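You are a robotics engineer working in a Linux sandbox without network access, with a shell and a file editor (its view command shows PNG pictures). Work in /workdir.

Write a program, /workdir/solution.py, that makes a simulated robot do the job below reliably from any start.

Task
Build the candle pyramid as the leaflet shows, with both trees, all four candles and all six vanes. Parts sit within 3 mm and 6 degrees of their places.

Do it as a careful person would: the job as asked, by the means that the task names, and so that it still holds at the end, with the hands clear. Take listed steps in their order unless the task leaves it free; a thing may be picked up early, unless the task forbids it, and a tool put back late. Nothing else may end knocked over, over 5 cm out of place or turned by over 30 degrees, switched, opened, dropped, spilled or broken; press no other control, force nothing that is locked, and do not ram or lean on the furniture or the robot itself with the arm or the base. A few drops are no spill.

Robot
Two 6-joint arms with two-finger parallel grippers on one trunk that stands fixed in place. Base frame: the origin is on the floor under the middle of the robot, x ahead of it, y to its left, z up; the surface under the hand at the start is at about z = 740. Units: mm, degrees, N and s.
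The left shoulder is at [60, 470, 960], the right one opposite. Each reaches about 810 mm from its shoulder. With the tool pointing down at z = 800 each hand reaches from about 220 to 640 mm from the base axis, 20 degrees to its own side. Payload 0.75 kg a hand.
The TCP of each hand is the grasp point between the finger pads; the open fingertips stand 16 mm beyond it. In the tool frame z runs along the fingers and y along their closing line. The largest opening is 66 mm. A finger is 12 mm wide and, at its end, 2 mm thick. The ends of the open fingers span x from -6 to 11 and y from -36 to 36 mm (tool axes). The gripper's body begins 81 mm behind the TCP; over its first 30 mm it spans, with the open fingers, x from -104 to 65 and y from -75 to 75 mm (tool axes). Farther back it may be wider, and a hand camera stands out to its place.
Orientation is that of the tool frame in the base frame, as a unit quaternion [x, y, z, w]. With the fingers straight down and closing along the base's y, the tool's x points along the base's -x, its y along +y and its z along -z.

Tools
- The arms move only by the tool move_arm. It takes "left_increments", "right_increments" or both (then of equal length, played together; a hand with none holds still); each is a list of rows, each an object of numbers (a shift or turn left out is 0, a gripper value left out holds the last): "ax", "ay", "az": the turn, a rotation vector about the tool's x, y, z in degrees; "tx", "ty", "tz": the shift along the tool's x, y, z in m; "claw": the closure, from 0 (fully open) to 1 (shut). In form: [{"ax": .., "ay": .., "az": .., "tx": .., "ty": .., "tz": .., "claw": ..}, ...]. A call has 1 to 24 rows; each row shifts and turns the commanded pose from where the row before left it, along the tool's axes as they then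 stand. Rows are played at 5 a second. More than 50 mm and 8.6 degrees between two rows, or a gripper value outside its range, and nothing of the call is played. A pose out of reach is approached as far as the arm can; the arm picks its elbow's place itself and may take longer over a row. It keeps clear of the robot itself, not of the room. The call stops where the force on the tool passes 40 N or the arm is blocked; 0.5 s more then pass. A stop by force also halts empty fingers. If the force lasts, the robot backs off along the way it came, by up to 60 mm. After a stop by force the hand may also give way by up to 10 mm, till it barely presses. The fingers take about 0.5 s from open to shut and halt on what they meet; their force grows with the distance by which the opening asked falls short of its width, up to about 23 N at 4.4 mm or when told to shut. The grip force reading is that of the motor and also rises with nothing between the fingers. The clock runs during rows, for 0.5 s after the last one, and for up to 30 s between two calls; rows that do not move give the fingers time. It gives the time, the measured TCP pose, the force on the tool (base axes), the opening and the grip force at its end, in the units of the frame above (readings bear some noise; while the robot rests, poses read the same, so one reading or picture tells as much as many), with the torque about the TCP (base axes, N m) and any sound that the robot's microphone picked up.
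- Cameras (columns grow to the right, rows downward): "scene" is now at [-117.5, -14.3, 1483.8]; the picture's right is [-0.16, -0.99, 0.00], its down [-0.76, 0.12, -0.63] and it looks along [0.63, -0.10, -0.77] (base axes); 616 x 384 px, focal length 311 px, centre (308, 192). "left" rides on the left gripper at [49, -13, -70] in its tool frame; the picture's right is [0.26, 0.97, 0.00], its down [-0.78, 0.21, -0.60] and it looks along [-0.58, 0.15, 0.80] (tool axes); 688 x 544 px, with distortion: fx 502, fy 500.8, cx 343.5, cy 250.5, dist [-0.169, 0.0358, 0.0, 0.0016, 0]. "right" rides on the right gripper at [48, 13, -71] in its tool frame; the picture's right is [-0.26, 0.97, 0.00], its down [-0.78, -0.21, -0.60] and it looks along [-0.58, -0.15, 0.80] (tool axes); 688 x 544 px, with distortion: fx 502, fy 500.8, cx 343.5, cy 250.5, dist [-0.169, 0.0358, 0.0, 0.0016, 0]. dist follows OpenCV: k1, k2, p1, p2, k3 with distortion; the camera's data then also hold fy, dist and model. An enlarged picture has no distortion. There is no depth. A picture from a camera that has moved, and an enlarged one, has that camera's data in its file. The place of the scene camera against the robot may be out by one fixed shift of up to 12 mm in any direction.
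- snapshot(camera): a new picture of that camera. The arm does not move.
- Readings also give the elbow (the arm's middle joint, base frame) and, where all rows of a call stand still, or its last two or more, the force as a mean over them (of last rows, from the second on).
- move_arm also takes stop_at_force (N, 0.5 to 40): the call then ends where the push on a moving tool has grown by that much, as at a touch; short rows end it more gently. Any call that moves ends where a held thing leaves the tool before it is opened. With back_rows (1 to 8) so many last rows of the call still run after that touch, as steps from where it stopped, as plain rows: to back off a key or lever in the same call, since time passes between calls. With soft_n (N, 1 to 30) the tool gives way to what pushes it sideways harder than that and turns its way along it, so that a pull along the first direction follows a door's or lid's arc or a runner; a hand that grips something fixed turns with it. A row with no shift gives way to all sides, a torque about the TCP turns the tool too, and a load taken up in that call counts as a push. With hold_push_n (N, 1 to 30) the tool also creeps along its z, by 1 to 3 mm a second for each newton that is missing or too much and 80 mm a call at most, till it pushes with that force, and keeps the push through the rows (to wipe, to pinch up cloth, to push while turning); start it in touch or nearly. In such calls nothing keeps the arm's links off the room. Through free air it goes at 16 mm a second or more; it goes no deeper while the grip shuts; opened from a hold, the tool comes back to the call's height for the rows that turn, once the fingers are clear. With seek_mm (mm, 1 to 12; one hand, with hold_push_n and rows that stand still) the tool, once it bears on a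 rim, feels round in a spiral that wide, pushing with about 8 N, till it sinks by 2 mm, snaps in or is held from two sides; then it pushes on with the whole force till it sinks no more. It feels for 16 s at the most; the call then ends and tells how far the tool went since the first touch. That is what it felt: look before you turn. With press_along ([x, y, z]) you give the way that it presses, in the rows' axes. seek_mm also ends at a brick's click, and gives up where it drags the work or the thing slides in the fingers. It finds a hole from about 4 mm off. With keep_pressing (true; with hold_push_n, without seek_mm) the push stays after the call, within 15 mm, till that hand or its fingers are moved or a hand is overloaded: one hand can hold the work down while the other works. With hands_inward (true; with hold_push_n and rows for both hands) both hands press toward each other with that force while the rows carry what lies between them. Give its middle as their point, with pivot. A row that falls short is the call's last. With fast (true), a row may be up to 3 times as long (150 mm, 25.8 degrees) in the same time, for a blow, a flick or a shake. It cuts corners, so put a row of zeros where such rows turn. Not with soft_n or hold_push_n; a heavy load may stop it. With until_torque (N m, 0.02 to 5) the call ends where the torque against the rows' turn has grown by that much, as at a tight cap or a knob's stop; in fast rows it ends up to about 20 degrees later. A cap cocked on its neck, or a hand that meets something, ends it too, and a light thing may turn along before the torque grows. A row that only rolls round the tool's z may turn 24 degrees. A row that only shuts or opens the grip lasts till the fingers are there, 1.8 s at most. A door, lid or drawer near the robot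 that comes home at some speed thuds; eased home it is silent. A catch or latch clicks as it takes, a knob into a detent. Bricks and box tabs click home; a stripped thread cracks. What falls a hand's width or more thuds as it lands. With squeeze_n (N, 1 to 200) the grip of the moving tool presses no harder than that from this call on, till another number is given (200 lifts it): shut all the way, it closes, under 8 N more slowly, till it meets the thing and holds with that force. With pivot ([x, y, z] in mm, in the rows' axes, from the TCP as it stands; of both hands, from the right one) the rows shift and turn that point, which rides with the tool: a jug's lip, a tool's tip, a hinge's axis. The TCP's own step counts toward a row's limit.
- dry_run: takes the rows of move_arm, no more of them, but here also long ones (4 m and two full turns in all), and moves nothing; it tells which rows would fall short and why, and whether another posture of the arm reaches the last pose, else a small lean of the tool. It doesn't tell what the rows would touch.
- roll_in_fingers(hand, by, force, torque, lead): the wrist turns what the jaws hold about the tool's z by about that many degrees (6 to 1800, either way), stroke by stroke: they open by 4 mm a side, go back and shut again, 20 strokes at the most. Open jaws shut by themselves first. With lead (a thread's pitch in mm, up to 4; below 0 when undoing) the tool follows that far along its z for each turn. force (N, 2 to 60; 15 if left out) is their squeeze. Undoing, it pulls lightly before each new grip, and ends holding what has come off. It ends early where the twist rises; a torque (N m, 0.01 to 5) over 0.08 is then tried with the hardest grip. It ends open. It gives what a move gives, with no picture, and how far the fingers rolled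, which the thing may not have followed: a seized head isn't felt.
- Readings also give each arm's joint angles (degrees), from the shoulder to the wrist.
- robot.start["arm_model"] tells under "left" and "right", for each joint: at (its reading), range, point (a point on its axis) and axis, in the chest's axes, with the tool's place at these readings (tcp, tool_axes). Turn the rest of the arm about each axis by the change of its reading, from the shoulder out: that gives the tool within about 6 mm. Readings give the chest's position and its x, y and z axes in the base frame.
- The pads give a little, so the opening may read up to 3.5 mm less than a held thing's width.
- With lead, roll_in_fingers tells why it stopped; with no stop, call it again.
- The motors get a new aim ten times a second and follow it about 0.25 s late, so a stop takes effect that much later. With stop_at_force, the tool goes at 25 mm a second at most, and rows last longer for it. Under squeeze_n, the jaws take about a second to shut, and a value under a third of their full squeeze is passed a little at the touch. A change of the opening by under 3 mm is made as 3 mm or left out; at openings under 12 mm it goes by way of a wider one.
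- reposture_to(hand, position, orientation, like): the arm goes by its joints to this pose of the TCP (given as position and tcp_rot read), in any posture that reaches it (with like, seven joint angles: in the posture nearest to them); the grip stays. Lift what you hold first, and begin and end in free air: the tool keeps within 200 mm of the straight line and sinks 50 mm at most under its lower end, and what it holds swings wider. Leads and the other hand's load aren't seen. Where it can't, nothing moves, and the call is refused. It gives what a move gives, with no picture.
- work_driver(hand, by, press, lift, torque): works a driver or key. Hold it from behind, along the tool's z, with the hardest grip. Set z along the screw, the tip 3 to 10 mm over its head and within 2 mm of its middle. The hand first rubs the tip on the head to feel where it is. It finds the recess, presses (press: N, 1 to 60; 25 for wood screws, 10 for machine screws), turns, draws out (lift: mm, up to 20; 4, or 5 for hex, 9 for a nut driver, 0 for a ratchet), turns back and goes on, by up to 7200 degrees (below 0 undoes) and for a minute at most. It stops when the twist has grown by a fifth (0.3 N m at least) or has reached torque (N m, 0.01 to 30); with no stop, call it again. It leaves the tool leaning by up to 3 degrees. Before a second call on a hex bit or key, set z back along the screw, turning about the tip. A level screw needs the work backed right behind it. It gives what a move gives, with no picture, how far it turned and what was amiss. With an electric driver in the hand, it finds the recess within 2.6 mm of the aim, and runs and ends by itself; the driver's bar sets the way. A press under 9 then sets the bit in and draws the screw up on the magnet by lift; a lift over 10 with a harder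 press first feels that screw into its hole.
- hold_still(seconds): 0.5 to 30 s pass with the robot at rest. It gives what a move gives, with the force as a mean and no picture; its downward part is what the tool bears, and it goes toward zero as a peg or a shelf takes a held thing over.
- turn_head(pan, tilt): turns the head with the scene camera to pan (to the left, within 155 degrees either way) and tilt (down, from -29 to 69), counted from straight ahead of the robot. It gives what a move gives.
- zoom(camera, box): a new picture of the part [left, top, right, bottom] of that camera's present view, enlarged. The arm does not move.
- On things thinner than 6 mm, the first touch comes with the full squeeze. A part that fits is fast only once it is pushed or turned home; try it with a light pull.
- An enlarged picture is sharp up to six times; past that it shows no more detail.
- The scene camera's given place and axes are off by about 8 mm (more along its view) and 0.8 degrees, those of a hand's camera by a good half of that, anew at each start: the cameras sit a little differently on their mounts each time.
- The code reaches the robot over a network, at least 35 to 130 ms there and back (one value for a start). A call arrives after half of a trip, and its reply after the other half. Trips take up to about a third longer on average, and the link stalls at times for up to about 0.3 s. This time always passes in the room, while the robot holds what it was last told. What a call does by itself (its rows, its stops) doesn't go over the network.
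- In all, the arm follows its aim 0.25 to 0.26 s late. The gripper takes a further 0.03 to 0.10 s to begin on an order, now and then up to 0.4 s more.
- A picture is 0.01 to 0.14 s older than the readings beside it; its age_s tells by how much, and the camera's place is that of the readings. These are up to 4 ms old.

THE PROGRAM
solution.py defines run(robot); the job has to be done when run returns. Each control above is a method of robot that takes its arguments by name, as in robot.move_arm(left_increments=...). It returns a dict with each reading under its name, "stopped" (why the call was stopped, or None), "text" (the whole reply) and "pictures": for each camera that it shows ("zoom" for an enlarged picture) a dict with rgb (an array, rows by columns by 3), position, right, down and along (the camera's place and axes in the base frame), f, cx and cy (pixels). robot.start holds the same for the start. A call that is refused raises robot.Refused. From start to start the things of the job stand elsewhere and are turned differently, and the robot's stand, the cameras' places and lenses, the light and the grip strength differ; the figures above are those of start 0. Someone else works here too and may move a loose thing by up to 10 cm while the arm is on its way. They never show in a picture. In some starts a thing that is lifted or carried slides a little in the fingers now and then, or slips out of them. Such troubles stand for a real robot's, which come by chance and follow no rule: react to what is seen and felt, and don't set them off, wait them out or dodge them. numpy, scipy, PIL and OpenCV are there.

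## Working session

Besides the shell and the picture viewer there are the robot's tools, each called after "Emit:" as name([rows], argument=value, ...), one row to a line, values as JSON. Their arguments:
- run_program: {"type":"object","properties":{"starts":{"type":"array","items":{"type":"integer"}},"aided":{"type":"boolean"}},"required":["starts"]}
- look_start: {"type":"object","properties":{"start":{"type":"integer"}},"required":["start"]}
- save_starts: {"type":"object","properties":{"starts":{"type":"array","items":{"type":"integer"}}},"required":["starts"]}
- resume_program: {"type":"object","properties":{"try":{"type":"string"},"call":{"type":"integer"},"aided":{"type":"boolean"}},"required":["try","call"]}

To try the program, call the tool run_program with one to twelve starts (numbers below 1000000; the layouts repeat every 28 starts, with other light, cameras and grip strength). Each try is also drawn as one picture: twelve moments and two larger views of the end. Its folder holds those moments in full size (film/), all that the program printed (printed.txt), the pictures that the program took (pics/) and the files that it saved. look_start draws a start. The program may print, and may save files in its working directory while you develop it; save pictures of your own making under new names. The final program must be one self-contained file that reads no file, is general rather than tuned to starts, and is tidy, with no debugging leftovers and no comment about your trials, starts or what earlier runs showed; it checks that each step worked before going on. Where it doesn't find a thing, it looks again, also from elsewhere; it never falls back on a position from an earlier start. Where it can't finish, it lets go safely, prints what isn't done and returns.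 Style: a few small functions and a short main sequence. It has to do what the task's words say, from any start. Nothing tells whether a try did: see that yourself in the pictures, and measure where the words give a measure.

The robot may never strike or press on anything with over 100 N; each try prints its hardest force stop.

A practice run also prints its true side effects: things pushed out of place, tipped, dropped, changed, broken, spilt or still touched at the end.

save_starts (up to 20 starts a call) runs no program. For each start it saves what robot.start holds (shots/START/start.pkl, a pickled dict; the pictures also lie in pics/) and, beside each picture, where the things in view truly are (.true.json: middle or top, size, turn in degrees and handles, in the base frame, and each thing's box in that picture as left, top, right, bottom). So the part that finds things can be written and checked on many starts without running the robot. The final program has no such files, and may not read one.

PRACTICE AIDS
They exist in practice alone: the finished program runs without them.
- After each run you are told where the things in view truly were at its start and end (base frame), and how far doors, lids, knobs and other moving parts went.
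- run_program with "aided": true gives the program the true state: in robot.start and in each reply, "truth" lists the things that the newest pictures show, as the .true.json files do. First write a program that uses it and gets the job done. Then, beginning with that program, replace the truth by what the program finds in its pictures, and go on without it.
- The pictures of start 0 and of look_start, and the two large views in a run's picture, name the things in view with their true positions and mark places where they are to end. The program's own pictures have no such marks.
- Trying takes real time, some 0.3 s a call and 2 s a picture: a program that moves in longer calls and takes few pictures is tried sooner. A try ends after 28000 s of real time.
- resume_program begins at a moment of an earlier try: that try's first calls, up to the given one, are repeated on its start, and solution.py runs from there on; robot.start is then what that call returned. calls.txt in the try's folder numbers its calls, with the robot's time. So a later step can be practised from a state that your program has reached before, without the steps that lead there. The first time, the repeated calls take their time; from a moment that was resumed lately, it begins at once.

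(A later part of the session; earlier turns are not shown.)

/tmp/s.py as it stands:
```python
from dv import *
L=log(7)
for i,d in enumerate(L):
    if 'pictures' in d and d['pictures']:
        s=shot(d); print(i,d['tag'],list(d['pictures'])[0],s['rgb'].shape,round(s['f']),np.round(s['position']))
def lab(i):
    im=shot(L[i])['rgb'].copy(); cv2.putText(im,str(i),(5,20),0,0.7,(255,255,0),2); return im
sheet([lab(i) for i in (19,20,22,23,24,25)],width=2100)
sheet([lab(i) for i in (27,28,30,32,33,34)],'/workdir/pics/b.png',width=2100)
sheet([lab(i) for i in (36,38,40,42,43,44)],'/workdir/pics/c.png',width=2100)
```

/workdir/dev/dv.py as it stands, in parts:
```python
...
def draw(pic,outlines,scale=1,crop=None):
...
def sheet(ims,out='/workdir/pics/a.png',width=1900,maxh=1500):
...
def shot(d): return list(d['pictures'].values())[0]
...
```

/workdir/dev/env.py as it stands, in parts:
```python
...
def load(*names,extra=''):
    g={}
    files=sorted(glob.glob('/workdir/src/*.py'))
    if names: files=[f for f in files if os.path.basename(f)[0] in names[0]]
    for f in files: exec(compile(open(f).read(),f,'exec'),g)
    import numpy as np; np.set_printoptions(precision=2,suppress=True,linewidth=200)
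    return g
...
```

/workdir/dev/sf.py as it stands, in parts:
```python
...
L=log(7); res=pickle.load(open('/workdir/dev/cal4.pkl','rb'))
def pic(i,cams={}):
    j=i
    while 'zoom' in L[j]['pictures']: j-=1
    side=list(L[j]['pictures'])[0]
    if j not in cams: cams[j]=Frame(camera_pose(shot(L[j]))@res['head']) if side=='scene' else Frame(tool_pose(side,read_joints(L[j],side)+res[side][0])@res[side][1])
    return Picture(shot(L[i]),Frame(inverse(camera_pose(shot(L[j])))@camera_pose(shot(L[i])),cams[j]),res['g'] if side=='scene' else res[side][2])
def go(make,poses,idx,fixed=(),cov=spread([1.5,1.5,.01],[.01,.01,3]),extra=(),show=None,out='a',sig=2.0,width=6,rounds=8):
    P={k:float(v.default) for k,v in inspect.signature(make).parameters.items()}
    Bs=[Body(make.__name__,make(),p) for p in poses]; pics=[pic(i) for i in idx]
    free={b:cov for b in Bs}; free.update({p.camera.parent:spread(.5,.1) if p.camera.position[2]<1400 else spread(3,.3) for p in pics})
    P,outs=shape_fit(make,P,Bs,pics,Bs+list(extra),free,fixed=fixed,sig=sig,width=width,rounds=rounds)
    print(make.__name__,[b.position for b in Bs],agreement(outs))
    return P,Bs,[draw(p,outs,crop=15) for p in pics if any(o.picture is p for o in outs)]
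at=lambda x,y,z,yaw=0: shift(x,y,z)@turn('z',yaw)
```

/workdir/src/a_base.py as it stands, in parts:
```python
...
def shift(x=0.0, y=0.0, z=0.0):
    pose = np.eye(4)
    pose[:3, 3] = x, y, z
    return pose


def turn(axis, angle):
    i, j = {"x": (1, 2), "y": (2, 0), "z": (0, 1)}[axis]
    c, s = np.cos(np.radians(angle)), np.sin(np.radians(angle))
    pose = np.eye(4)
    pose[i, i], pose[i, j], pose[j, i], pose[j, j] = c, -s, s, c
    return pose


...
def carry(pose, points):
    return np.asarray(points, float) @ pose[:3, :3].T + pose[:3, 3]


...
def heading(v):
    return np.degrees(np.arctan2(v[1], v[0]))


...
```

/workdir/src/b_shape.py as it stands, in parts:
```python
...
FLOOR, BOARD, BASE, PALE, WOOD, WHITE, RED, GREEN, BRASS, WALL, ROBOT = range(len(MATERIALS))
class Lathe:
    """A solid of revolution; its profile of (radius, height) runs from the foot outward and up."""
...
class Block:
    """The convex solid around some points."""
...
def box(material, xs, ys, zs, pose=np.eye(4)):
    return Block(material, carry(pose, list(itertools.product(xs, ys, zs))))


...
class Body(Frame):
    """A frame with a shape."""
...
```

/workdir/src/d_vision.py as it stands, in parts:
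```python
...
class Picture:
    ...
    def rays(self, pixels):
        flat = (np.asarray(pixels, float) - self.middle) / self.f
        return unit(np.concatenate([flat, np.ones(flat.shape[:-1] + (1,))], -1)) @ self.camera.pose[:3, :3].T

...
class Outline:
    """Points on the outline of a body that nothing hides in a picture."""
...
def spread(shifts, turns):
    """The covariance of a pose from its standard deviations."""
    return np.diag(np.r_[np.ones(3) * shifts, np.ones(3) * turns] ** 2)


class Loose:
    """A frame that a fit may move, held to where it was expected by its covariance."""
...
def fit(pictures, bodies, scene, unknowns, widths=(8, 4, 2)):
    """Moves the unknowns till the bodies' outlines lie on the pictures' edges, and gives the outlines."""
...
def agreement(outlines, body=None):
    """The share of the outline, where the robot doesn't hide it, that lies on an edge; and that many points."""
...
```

View /workdir/start0/pics/000_scene.png

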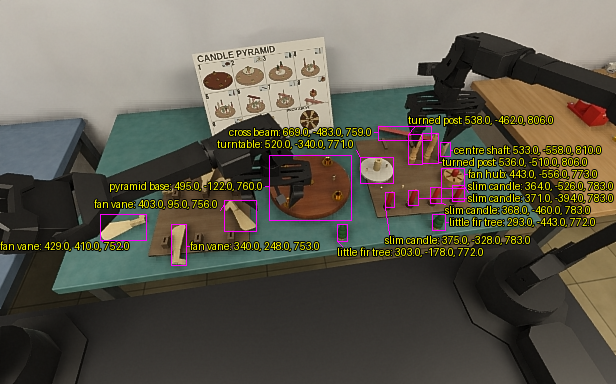

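```bash
cd /workdir && cat dev/s.py dev/env.py; python -c "
import json
t=json.load(open('shots/0/pics/000_scene.true.json'))
print(type(t))
for x in (t if isinstance(t,list) else t.get('things',t)): print(x)
"; ls shots/0/pics; ls runs
```

```text
from sf import *
def turntable(R=52,h=6,rs=11,H=46,px=34,pr=3,ph=18):
    return [Lathe(WHITE,[(0,0),(R,0),(R,h),(0,h)]),Lathe(PALE,[(0,h),(rs,h),(rs,H),(0,H)]),*(Lathe(PALE,[(0,h),(pr,h),(pr,ph-1),(pr-1,ph),(0,ph)],(s*px,0)) for s in(1,-1))]
def post(r0=10,z1=22,r2=6.5,z2=27,r3=9,z3=32,r4=7.5,z4=38,r5=9.5,z5=55,r6=7,z6=73,z7=80,z8=100,rt=4,H=116):
    return [Lathe(WOOD,[(0,0),(r0,0),(r0,z1),(r2,z2),(r3,z3),(r4,z4),(r5,z5),(r6,z6),(r0,z7),(r0,z8),(rt,z8),(rt,H-1.2),(rt-1.2,H),(0,H)])]
def shaft(r=6,z=104,rt=4.2,H=123):
    return [Lathe(PALE,[(0,22),(r,22),(r,z-1),(r-1,z),(rt,z),(rt,H-1.2),(rt-1.2,H),(0,H)])]
def candle(r=7,z=57,r2=2,z2=66):
    return [Lathe(RED,[(0,14),(r,14),(r,z),(r2,z2),(0,z2)])]
def tree(rt=10.5,zt=12,r1=14,z1=12,r1b=13,z1b=22,r2=12,z2=27,r2b=11,z2b=37,r3=9.5,z3=42,r3b=8.5,z3b=50,r4=1,H=64,n1=9,n2=7):
    return [Lathe(WOOD,[(0,0),(rt,0),(rt,z1),(0,z1)]),Lathe(GREEN,[(0,z1),(r1,z1),(r1b,z1b),(n1,z2),(r2,z2),(r2b,z2b),(n2,z3),(r3,z3),(r3b,z3b),(r4,H),(0,H)])]
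def hub(R=29,h=22,k=9,z=43,k2=6,z2=49,H=51):
    return [Lathe(WOOD,[(0,0),(R,0),(R,h),(0,h)]),Lathe(RED,[(0,h),(k,h),(k,z),(k2,z2),(0,H)])]
I=[]
I+=go(turntable,[at(520,-340,748,96)],(20,30,19))[2][:2]
I+=go(post,[at(538,-462,748),at(536,-510,748)],(22,23))[2][:1]
I+=go(shaft,[at(533,-558,749)],(22,24))[2][:1]
I+=go(candle,[at(364,-526,748),at(368,-460,748)],(28,30))[2]
I+=go(tree,[at(293,-443,740)],(32,),fixed=('zt','n1','n2','H'))[2]
I+=go(hub,[at(443,-556,748)],(25,27),fixed=('H',))[2]
sheet(I)
import sys,glob,pickle,os,time
def load(*names,extra=''):
    g={}
    files=sorted(glob.glob('/workdir/src/*.py'))
    if names: files=[f for f in files if os.path.basename(f)[0] in names[0]]
    for f in files: exec(compile(open(f).read(),f,'exec'),g)
    import numpy as np; np.set_printoptions(precision=2,suppress=True,linewidth=200)
    return g
def log(n): return pickle.load(open(glob.glob(f'/workdir/runs/{n:03d}_*/log.pkl')[0],'rb'))
<class 'dict'>
{'name': 'pyramid base', 'centre': [495.0, -122.0, 760.0], 'size': [250.0, 250.0, 40.0], 'yaw': -89.0, 'tilt': 0, 'foot_top_z': [740.0, 780.0], 'box': [269, 155, 351, 220]}
{'name': 'slim candle', 'centre': [375.0, -328.0, 783.0], 'size': [14.0, 14.0, 70.0], 'yaw': -93.0, 'tilt': 0, 'foot_top_z': [748.0, 818.0], 'box': [385, 192, 394, 207]}
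{'name': 'slim candle', 'centre': [371.0, -394.0, 783.0], 'size': [14.0, 14.0, 70.0], 'yaw': -93.0, 'tilt': 0, 'foot_top_z': [748.0, 818.0], 'box': [408, 190, 418, 205]}
{'name': 'slim candle', 'centre': [368.0, -460.0, 783.0], 'size': [14.0, 14.0, 70.0], 'yaw': -93.0, 'tilt': 0, 'foot_top_z': [748.0, 818.0], 'box': [430, 187, 441, 203]}
{'name': 'slim candle', 'centre': [364.0, -526.0, 783.0], 'size': [14.0, 14.0, 70.0], 'yaw': -93.0, 'tilt': 0, 'foot_top_z': [748.0, 818.0], 'box': [452, 185, 464, 201]}
{'name': 'turntable', 'centre': [520.0, -340.0, 771.0], 'size': [104.0, 104.0, 46.0], 'yaw': 6.0, 'tilt': 0, 'foot_top_z': [748.0, 794.0], 'box': [360, 157, 393, 183]}
{'name': 'little fir tree', 'centre': [303.0, -178.0, 772.0], 'size': [28.0, 28.0, 64.0], 'yaw': 135.0, 'tilt': 0, 'foot_top_z': [740.0, 804.0], 'box': [337, 224, 347, 241]}
{'name': 'little fir tree', 'centre': [293.0, -443.0, 772.0], 'size': [28.0, 28.0, 64.0], 'yaw': -58.0, 'tilt': 0, 'foot_top_z': [740.0, 804.0], 'box': [432, 214, 445, 230]}
{'name': 'turned post', 'centre': [538.0, -462.0, 806.0], 'size': [20.0, 19.0, 116.0], 'yaw': -93.0, 'tilt': 0, 'foot_top_z': [748.0, 864.0], 'box': [408, 134, 422, 164]}
{'name': 'turned post', 'centre': [536.0, -510.0, 806.0], 'size': [20.0, 19.0, 116.0], 'yaw': -93.0, 'tilt': 0, 'foot_top_z': [748.0, 864.0], 'box': [422, 133, 438, 163]}
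{'name': 'cross beam', 'centre': [669.0, -483.0, 759.0], 'size': [180.0, 26.0, 12.0], 'yaw': 57.0, 'tilt': 37, 'foot_top_z': [740.0, 777.0], 'box': [378, 126, 431, 140]}
{'name': 'centre shaft', 'centre': [533.0, -558.0, 810.0], 'size': [12.0, 12.0, 123.0], 'yaw': -93.0, 'tilt': 0, 'foot_top_z': [749.0, 872.0], 'box': [440, 142, 450, 156]}
{'name': 'fan hub', 'centre': [443.0, -556.0, 773.0], 'size': [58.0, 58.0, 51.0], 'yaw': 35.0, 'tilt': 0, 'foot_top_z': [748.0, 799.0], 'box': [441, 168, 464, 188]}
{'name': 'fan vane', 'centre': [429.0, 410.0, 752.0], 'size': [112.0, 41.0, 38.0], 'yaw': 110.0, 'tilt': 77, 'foot_top_z': [721.0, 782.0], 'box': [100, 214, 146, 240]}
{'name': 'fan vane', 'centre': [340.0, 248.0, 753.0], 'size': [112.0, 41.0, 38.0], 'yaw': 1.0, 'tilt': 51, 'foot_top_z': [725.0, 782.0], 'box': [171, 224, 186, 265]}
{'name': 'fan vane', 'centre': [403.0, 95.0, 756.0], 'size': [112.0, 41.0, 38.0], 'yaw': -151.0, 'tilt': 56, 'foot_top_z': [724.0, 788.0], 'box': [224, 200, 256, 231]}
000_left.json
000_left.png
000_left.true.json
000_right.json
000_right.png
000_right.true.json
000_scene.json
000_scene.png
000_scene.true.json
003_start1
004_start0
005_start0
006_start0
007_start0
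008_start0
008_start18
008_start7
009_start0
010_start0
011_start0
012_start0
013_start0
014_start0
015_start0
015_start7
016_start0
```

```bash
cd /workdir/dev && cat > v1.py <<'E'
from sf import *
ims=[np.clip(pic(i).rgb,0,255).astype(np.uint8) for i in (35,36,37,38,39,40,41,42,43,44)]
for i in range(35,45): print(i,list(L[i]['pictures']),shot(L[i])['rgb'].shape,round(shot(L[i])['f']),pic(i).camera.position)
sheet([cv2.resize(i,None,fx=.68,fy=.68,interpolation=cv2.INTER_AREA) for i in ims])
E
python v1.py
```

```text
35 ['left'] (544, 688, 3) 502 [ 407.75  374.38 1013.1 ]
36 ['zoom'] (541, 688, 3) 1068 [ 407.75  374.39 1013.  ]
37 ['left'] (544, 688, 3) 502 [289.66 285.07 940.84]
38 ['zoom'] (541, 688, 3) 1067 [289.66 285.07 940.84]
39 ['left'] (544, 688, 3) 502 [409.47 415.67 963.16]
40 ['zoom'] (541, 688, 3) 1223 [409.48 415.77 963.17]
41 ['left'] (544, 688, 3) 502 [280.6  169.89 945.22]
42 ['zoom'] (541, 688, 3) 1229 [280.6  169.89 945.22]
43 ['left'] (544, 688, 3) 502 [299.4  347.34 921.22]
44 ['zoom'] (541, 688, 3) 1223 [299.4  347.34 921.22]
```

View /workdir/pics/a.png

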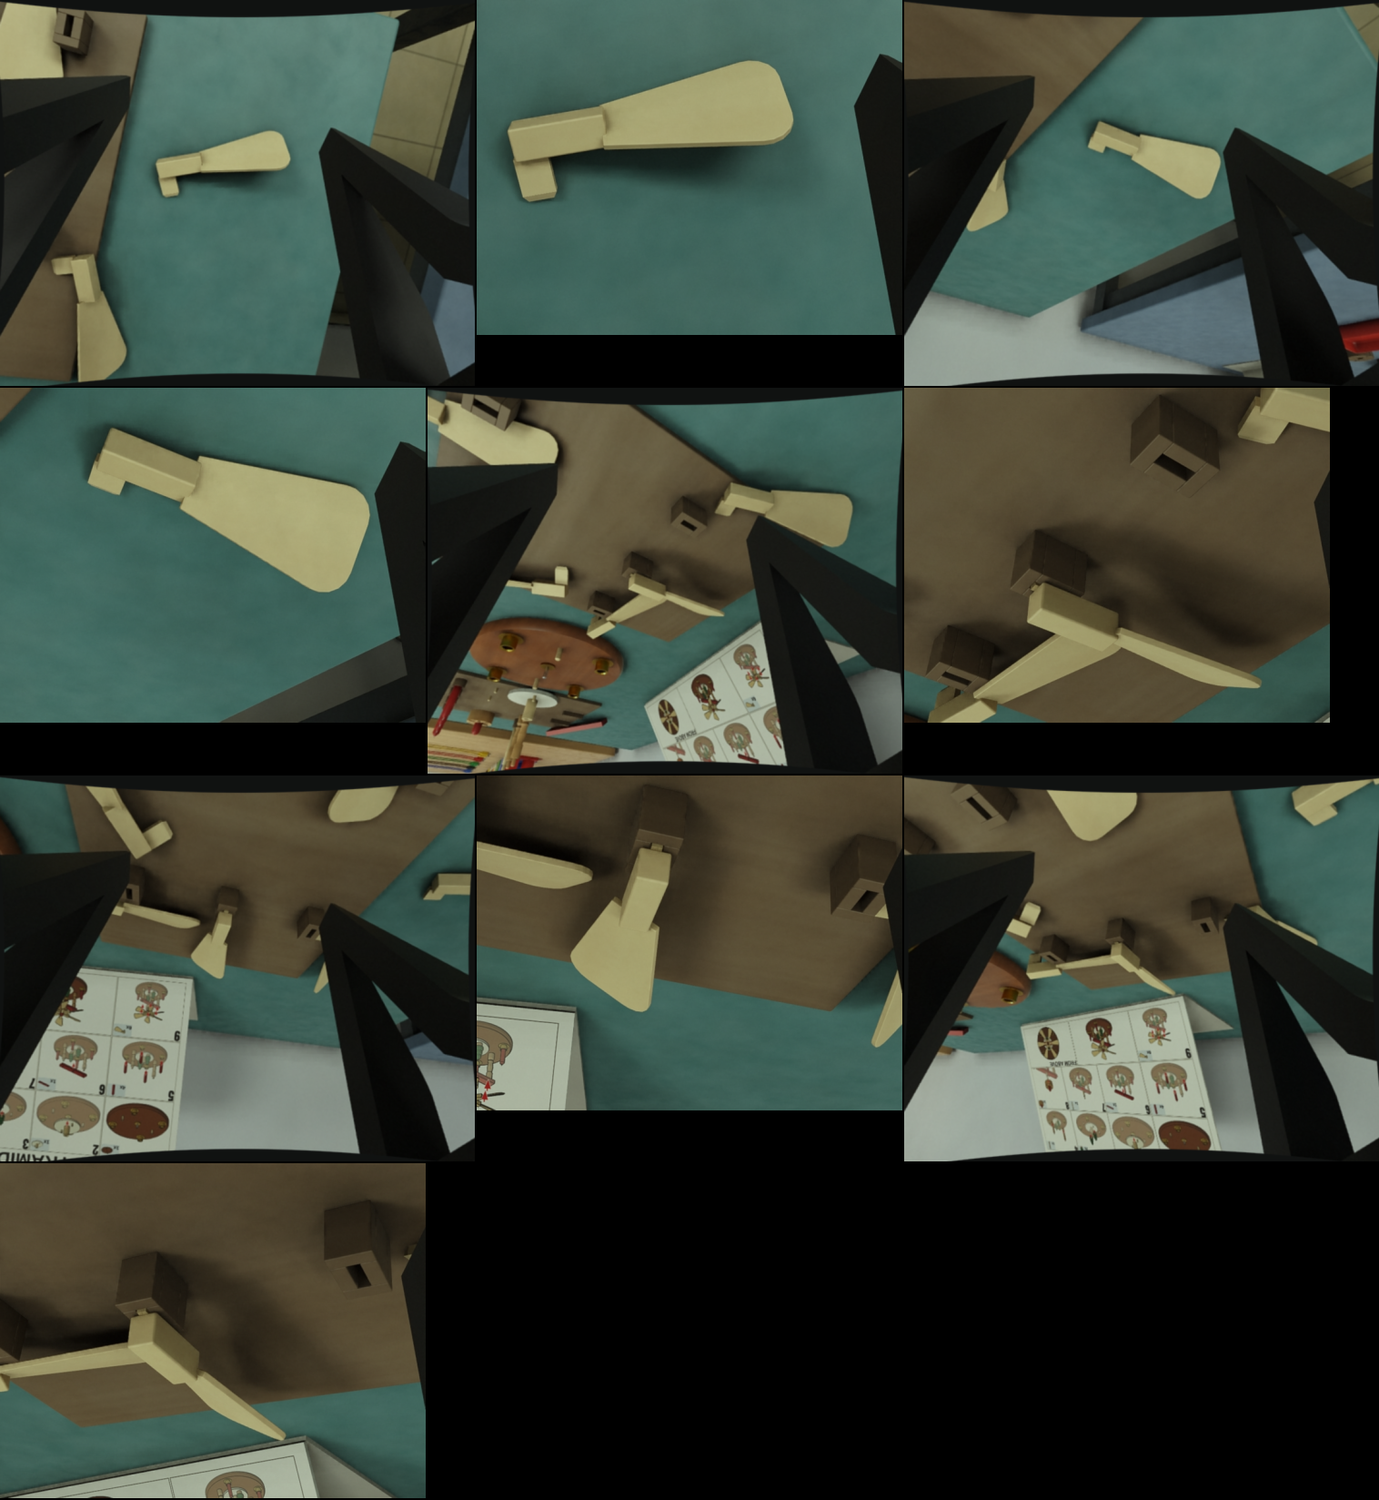

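```bash
cd /workdir/dev && cat > v2.py <<'E'
from sf import *
def vane(x0=-6,x1=30,w=5,h=14,tl=6,tw=2,td=16,tc=1.5,b0=28,w0=11,b1=106,w1=25,r=12,t=1.5,tw_=30,bz=7):
    a=np.arctan2(w1-w0,b1-b0); # rounded trapezoid
    cx=b1-r; cy=w0+(cx-b0)*np.tan(a)-r/np.cos(a)
    half=[(b0,w0)]+[(cx+r*np.cos(u),cy+r*np.sin(u)) for u in np.linspace(np.pi/2+a,0,6)]
    blade=[(x,s*y,z) for x,y in half for s in (1,-1) for z in (t,-t)]
    return [box(PALE,(x0,x1),(-w,w),(0,h)),Block(PALE,[(sx*a,sy*b,z) for sx in(1,-1) for sy in(1,-1) for a,b,z in((tl,tw,0),(tl,tw,-td+tc),(tl-tc,tw-tc*.6,-td))]),
       Block(PALE,carry(shift(z=bz)@turn('x',tw_),blade))]
if __name__=='__main__':
  I=[]
  for tw in (30,-30):
   for roll in (77,-77):
    B=Body('v',vane(tw_=tw),np.eye(4)); P=turn('z',110)@turn('x',roll); P[:3,3]=np.array([429,410,752])-P[:3,:3]@B.middle; B.pose=P
    for i in (36,38):
        p=pic(i); I.append(draw(p,[Outline(p,B,[B],most=700)],crop=30))
  sheet(I)
E
python v2.py
```

```text
(no output)
```

View /workdir/pics/a.png

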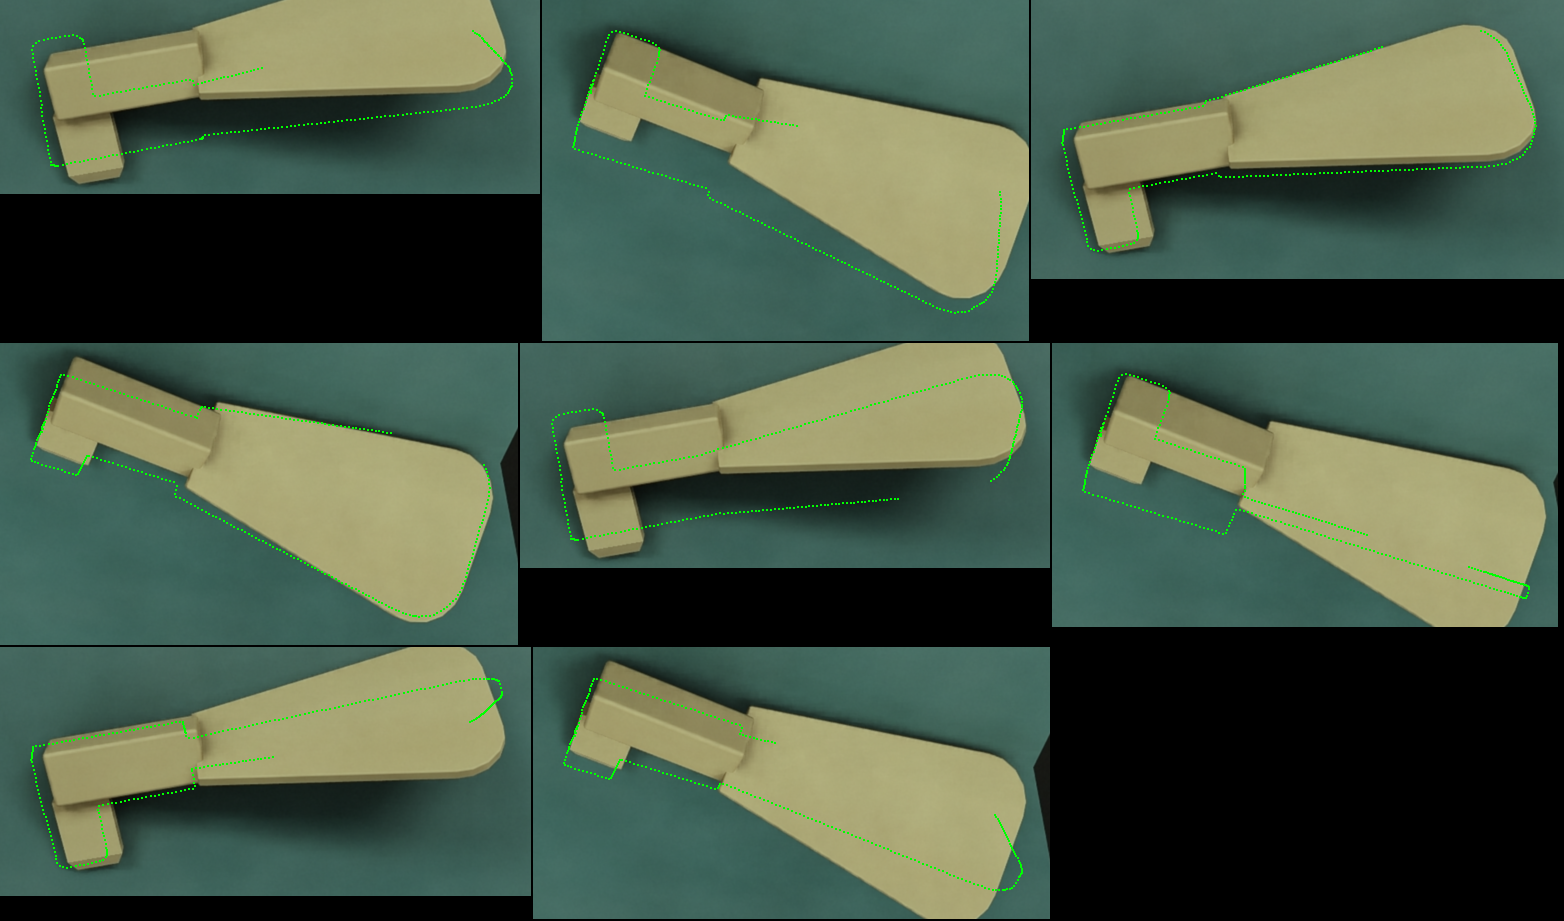

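```bash
cd /workdir/dev && cat > v3.py <<'E'
from v2 import *
def tri(*obs):
    A=np.zeros((3,3)); b=np.zeros(3)
    for i,u in obs:
        p=pic(i); r=p.rays(np.array(u,float)); M=np.eye(3)-np.outer(r,r); A+=M; b+=M@p.camera.position
    return np.linalg.solve(A,b)
a=tri((40,(200,297)),(42,(266,110))); b=tri((40,(523,434)),(42,(197,309))); print(a,b)
B=Body('v',vane(),np.eye(4)); P=turn('z',108)@turn('x',-77); P[:3,3]=np.array([429,410,752])-P[:3,:3]@B.middle+[0,2,0]
Q=shift(*a)@turn('z',heading(b-a))@shift(6,0,-14)
Ps=[]
for X,idx in ((P,(36,38)),(Q,(40,42,44))):
    B.pose=X; ps=[pic(i) for i in idx]; o=fit(ps,[B],[B],[Loose(B,spread(6,6))],(30,20,12,8,4)); print(agreement(o),B.position); Ps.append(B.pose)
P,Bs,I=go(vane,Ps,(36,38,40,42,44),cov=spread(2,3),fixed=('bz','tl'),rounds=10,width=5)
for b in Bs: print(b.pose, b.corners.min(0),b.corners.max(0), carry(b.pose,b.corners)[:,2].min(),b.centre)
sheet([cv2.resize(i,None,fx=1.3,fy=1.3) for i in I]); pickle.dump((P,[b.pose for b in Bs]),open('vane.pkl','wb'))
E
python v3.py
```

```text
[499.17 184.33 763.72] [609.34 177.2  757.73]
(np.float64(0.6398104265402843), np.int64(135)) [446.93 363.8  746.38]
(np.float64(0.42777777777777776), np.int64(154)) [504.34 186.97 768.66]
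x0=-4.36(0.08)  x1=32.72(0.38)  w=5.77(0.05)  h=13.70(0.08)  tw=2.02(0.14)  td=19.72(0.26)  tc=2.39(0.35)  b0=28.01(1.97)  w0=10.33(0.37)  b1=106.10(0.33)  w1=24.90(0.09)  r=11.94(0.12)  t=1.31(0.04)  tw_=28.17(0.39)
vane [array([447.46, 364.28, 743.71]), array([504.57, 187.74, 769.58])] (np.float64(0.8046332046332046), np.int64(1042))
[[ -0.35  -0.25  -0.91 447.46]
 [  0.93   0.02  -0.36 364.28]
 [  0.11  -0.97   0.23 743.71]
 [  0.     0.     0.     1.  ]] [ -6.   -20.27 -19.72] [106.1   20.27  18.68] 737.2104364473265 [430.66 411.15 748.88]
[[  1.     0.06   0.04 504.57]
 [ -0.06   1.     0.01 187.74]
 [ -0.04  -0.01   1.   769.58]
 [  0.     0.     0.     1.  ]] [ -6.   -20.27 -19.72] [106.1   20.27  18.68] 749.7180397109724 [554.46 184.7  766.99]
```

View /workdir/pics/a.png

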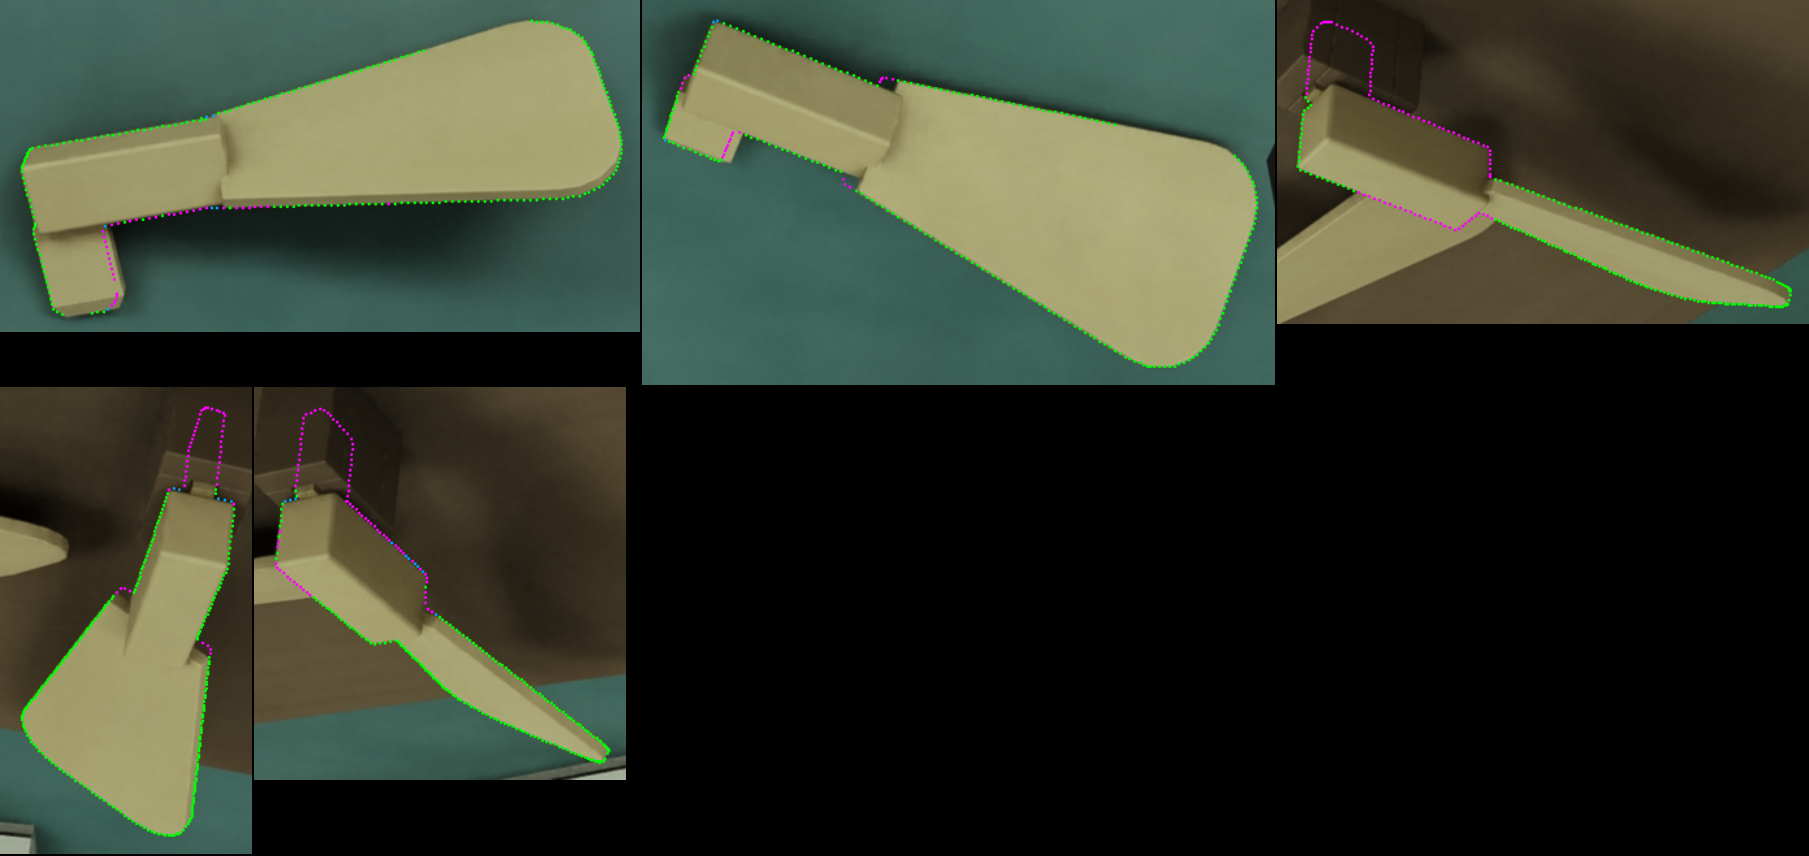

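```bash
cd /workdir/dev && cat > v4.py <<'E'
from sf import *
def vane(x0=-4.4,x1=32.7,w=5.8,h=13.7,ta=-5.5,tb=8,tw=2,td=19.7,tc=1.5,b0=31,w0=11,b1=106,w1=24.9,r=12,t=1.4,tw_=28,bz=7):
    a=np.arctan2(w1-w0,b1-b0); # rounded trapezoid
    cx=b1-r; cy=w0+(cx-b0)*np.tan(a)-r/np.cos(a)
    half=[(b0,w0)]+[(cx+r*np.cos(u),cy+r*np.sin(u)) for u in np.linspace(np.pi/2+a,0,6)]
    blade=[(x,s*y,z) for x,y in half for s in (1,-1) for z in (t,-t)]
    return [box(PALE,(x0,x1),(-w,w),(0,h)),Block(PALE,[(x,sy*b,z) for sy in(1,-1) for xs,b,z in(((ta,tb),tw,0),((ta,tb),tw,-td+tc),((ta+tc,tb-tc),tw-tc*.6,-td)) for x in xs]),
       Block(PALE,carry(shift(z=bz)@turn('x',tw_),blade))]
_,Ps=pickle.load(open('vane.pkl','rb'))
P,Bs,I=go(vane,Ps,(36,38,40,42,44),cov=spread(2,3),fixed=('x0',),rounds=10,width=4)
for b in Bs: print(b.corners.min(0),b.corners.max(0))
pickle.dump((P,[b.pose for b in Bs]),open('vane2.pkl','wb'))
I=[cv2.resize(i,None,fx=1.6,fy=1.6) for i in I[:2]]+[cv2.resize(np.clip(pic(i).rgb*1.3,0,255).astype(np.uint8),None,fx=.68,fy=.68,interpolation=cv2.INTER_AREA) for i in (25,27,28,30,31,32,33,34)]
sheet(I)
E
python v4.py
```

```text
x1=32.80(0.36)  w=5.86(0.05)  h=13.19(0.11)  ta=-6.06(0.08)  tb=7.84(0.09)  tw=1.96(0.13)  td=20.32(0.29)  tc=2.70(0.32)  b0=31.28(0.16)  w0=10.96(0.05)  b1=106.04(0.33)  w1=24.94(0.09)  r=11.96(0.12)  t=1.31(0.04)  tw_=27.85(0.35)  bz=6.52(0.10)
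vane [array([447.07, 364.17, 743.88]), array([504.88, 187.76, 769.94])] (np.float64(0.8352668213457076), np.int64(1080))
[ -6.06 -20.35 -20.32] [106.04  20.35  18.1 ]
[ -6.06 -20.35 -20.32] [106.04  20.35  18.1 ]
```

View /workdir/pics/a.png

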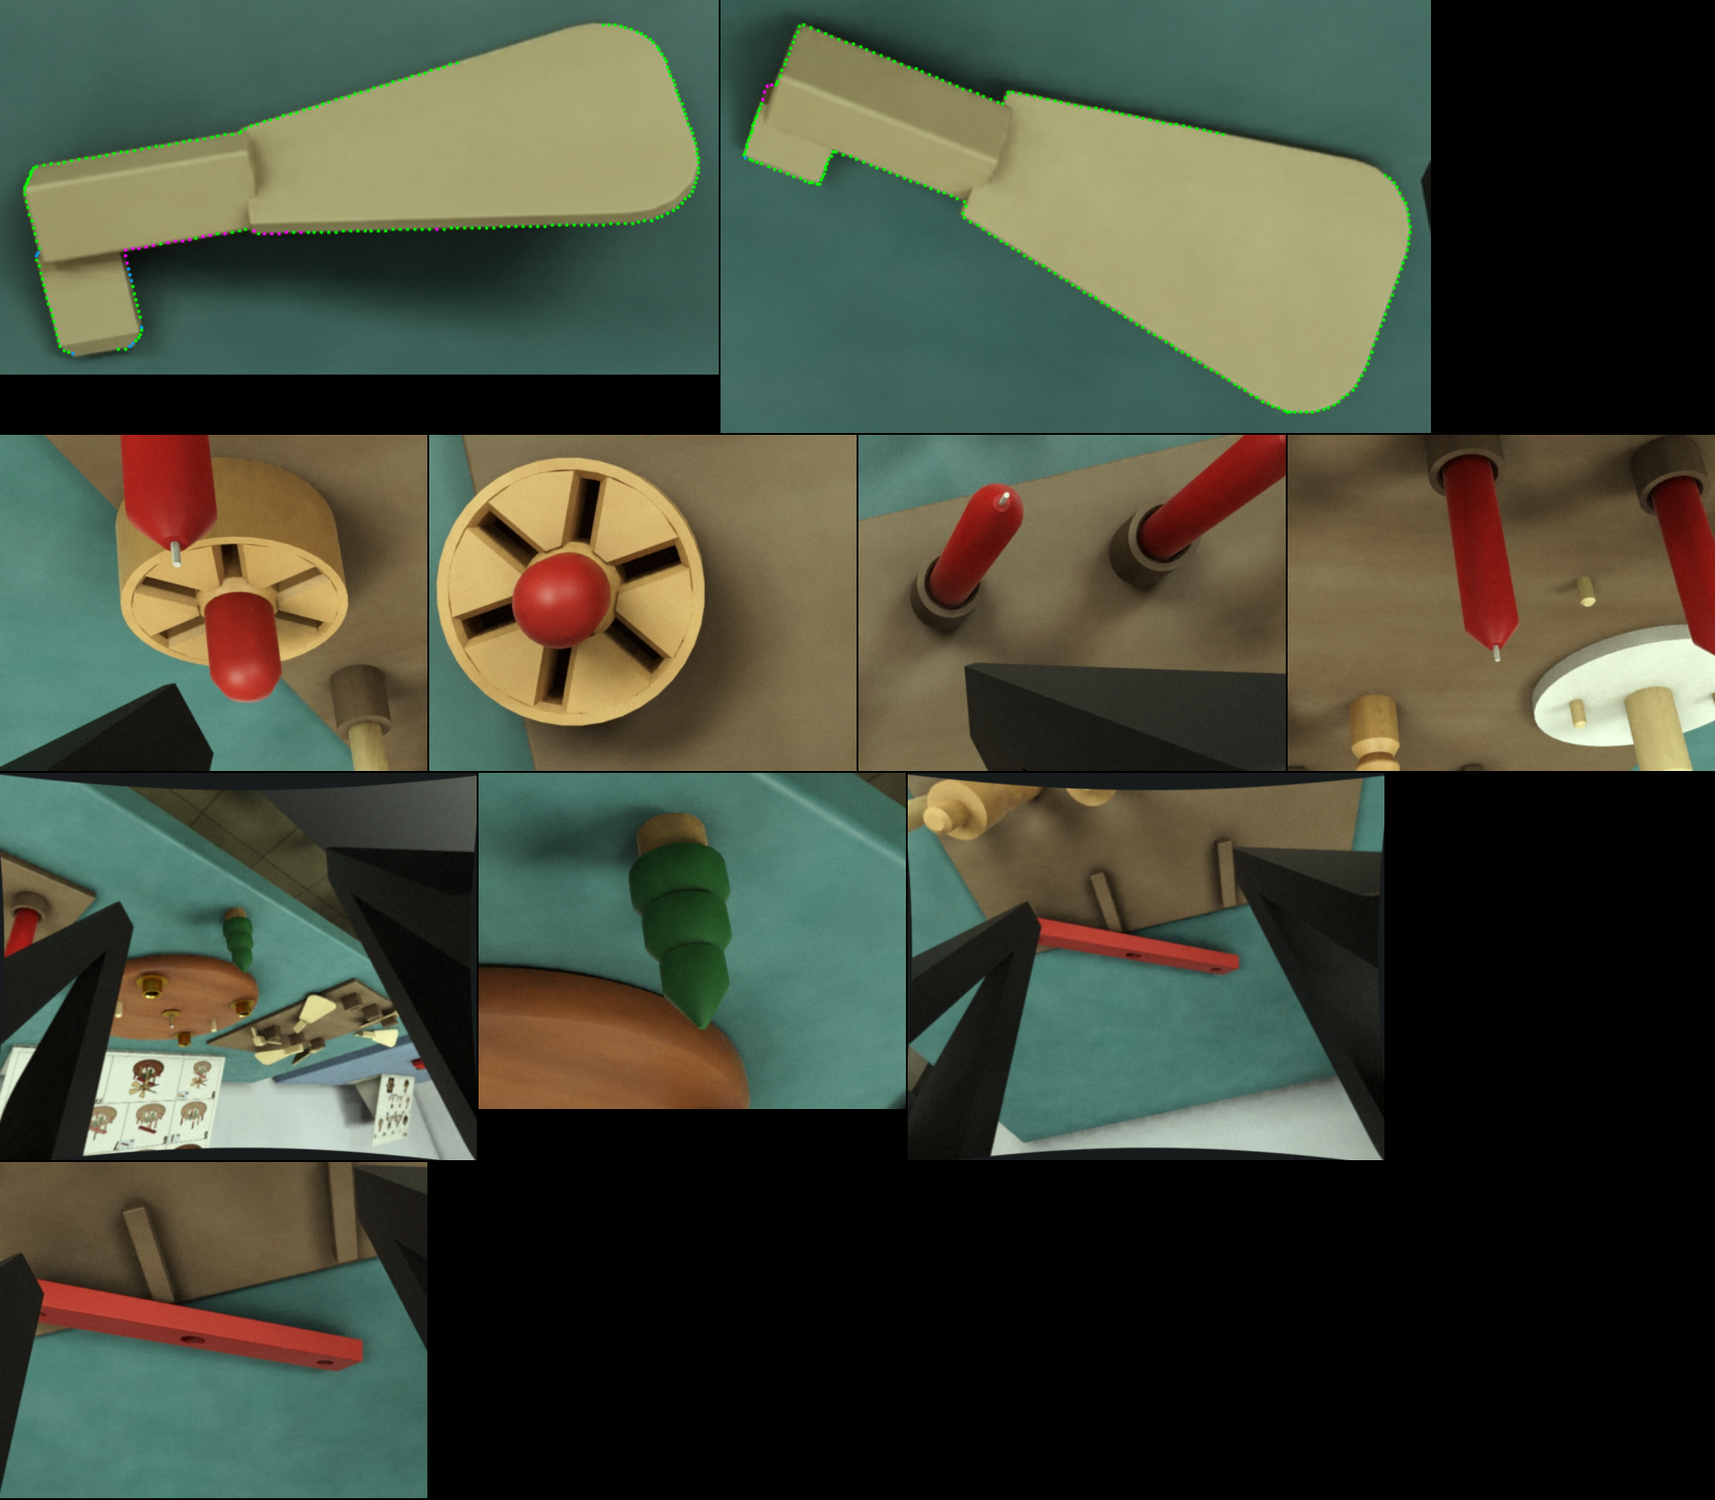

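```bash
cd /workdir/dev && cat > s.py <<'E'
from sf import *
def candle(r=7,z=58,r2=2.2,z2=66):
    return [Lathe(RED,[(0,14),(r,14),(r,z),(r2,z2),(0,z2)])]
def tree(rt=10,z1=13,r1=14,r1b=13.5,z1b=22,r2=12,z2=27,r2b=11.5,z2b=36,r3=9.5,z3=41,r3b=9,z3b=50,r4=1,H=64,n1=10.5,n2=8):
    return [Lathe(WOOD,[(0,0),(rt,0),(rt,z1),(0,z1)]),Lathe(GREEN,[(0,z1),(r1,z1),(r1b,z1b),(n1,z2),(r2,z2),(r2b,z2b),(n2,z3),(r3,z3),(r3b,z3b),(r4,H),(0,H)])]
def hub(R=29,h=26,k=9,z=44,k2=6.5,z2=49,k3=3,z3=50.7):
    return [Lathe(WOOD,[(0,0),(R,0),(R,h),(0,h)]),Lathe(RED,[(0,h),(k,h),(k,z),(k2,z2),(k3,z3),(0,z3+.3)])]
I=[]
def pre(make,poses,idx,cov):
    Bs=[Body('x',make(),p) for p in poses]; ps=[pic(i) for i in idx]
    o=fit(ps,Bs,Bs,[Loose(b,cov) for b in Bs],(30,20,12,8)); print(agreement(o),[b.position for b in Bs]); return [b.pose for b in Bs]
cov=spread([3,3,1],[.01,.01,.01])
I+=go(candle,pre(candle,[at(362.3,-527,748),at(366.3,-461,748)],(28,30),cov),(28,30,25),cov=cov)[2]
I+=go(tree,pre(tree,[at(301.5,-179,740)],(31,32),cov),(32,),fixed=('n1','n2','H','r1'),cov=spread([2,2,1],.01))[2]
I+=go(hub,pre(hub,[at(441.5,-557,748)],(25,27),cov),(25,27),cov=cov)[2]
sheet(I)
E
python s.py
```

```text
(np.float64(0.6298076923076923), np.int64(131)) [array([ 362.3, -527. ,  748. ]), array([ 363.3 , -461.24,  751.16])]
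r=6.89(0.02)  z=62.06(0.29)  r2=2.62(0.18)  z2=68.00(0.35)
candle [array([ 360.53, -527.27,  748.86]), array([ 363.38, -460.7 ,  749.49])] (np.float64(0.8443223443223443), np.int64(461))
(np.float64(0.7914691943127962), np.int64(167)) [array([ 302.85, -176.02,  738.98])]
rt=10.01(0.50)  z1=13.57(0.35)  r1b=14.03(0.09)  z1b=21.32(0.42)  r2=11.98(0.08)  z2=28.36(0.52)  r2b=12.01(0.07)  z2b=36.62(0.35)  r3=8.91(0.08)  z3=42.37(0.48)  r3b=9.04(0.07)  z3b=51.32(0.30)  r4=0.77(0.21)
tree [array([ 302.54, -175.23,  738.42])] (np.float64(0.9576923076923077), np.int64(249))
(np.float64(0.27728613569321536), np.int64(94)) [array([ 440.63, -558.9 ,  746.24])]
R=26.15(0.09)  h=26.96(0.14)  k=8.85(0.03)  z=45.22(0.27)  k2=6.43(0.14)  z2=49.81(0.24)  k3=3.19(2.00)  z3=50.32(2.00)
hub [array([ 437.83, -556.36,  747.29])] (np.float64(0.5166872682323856), np.int64(418))
```

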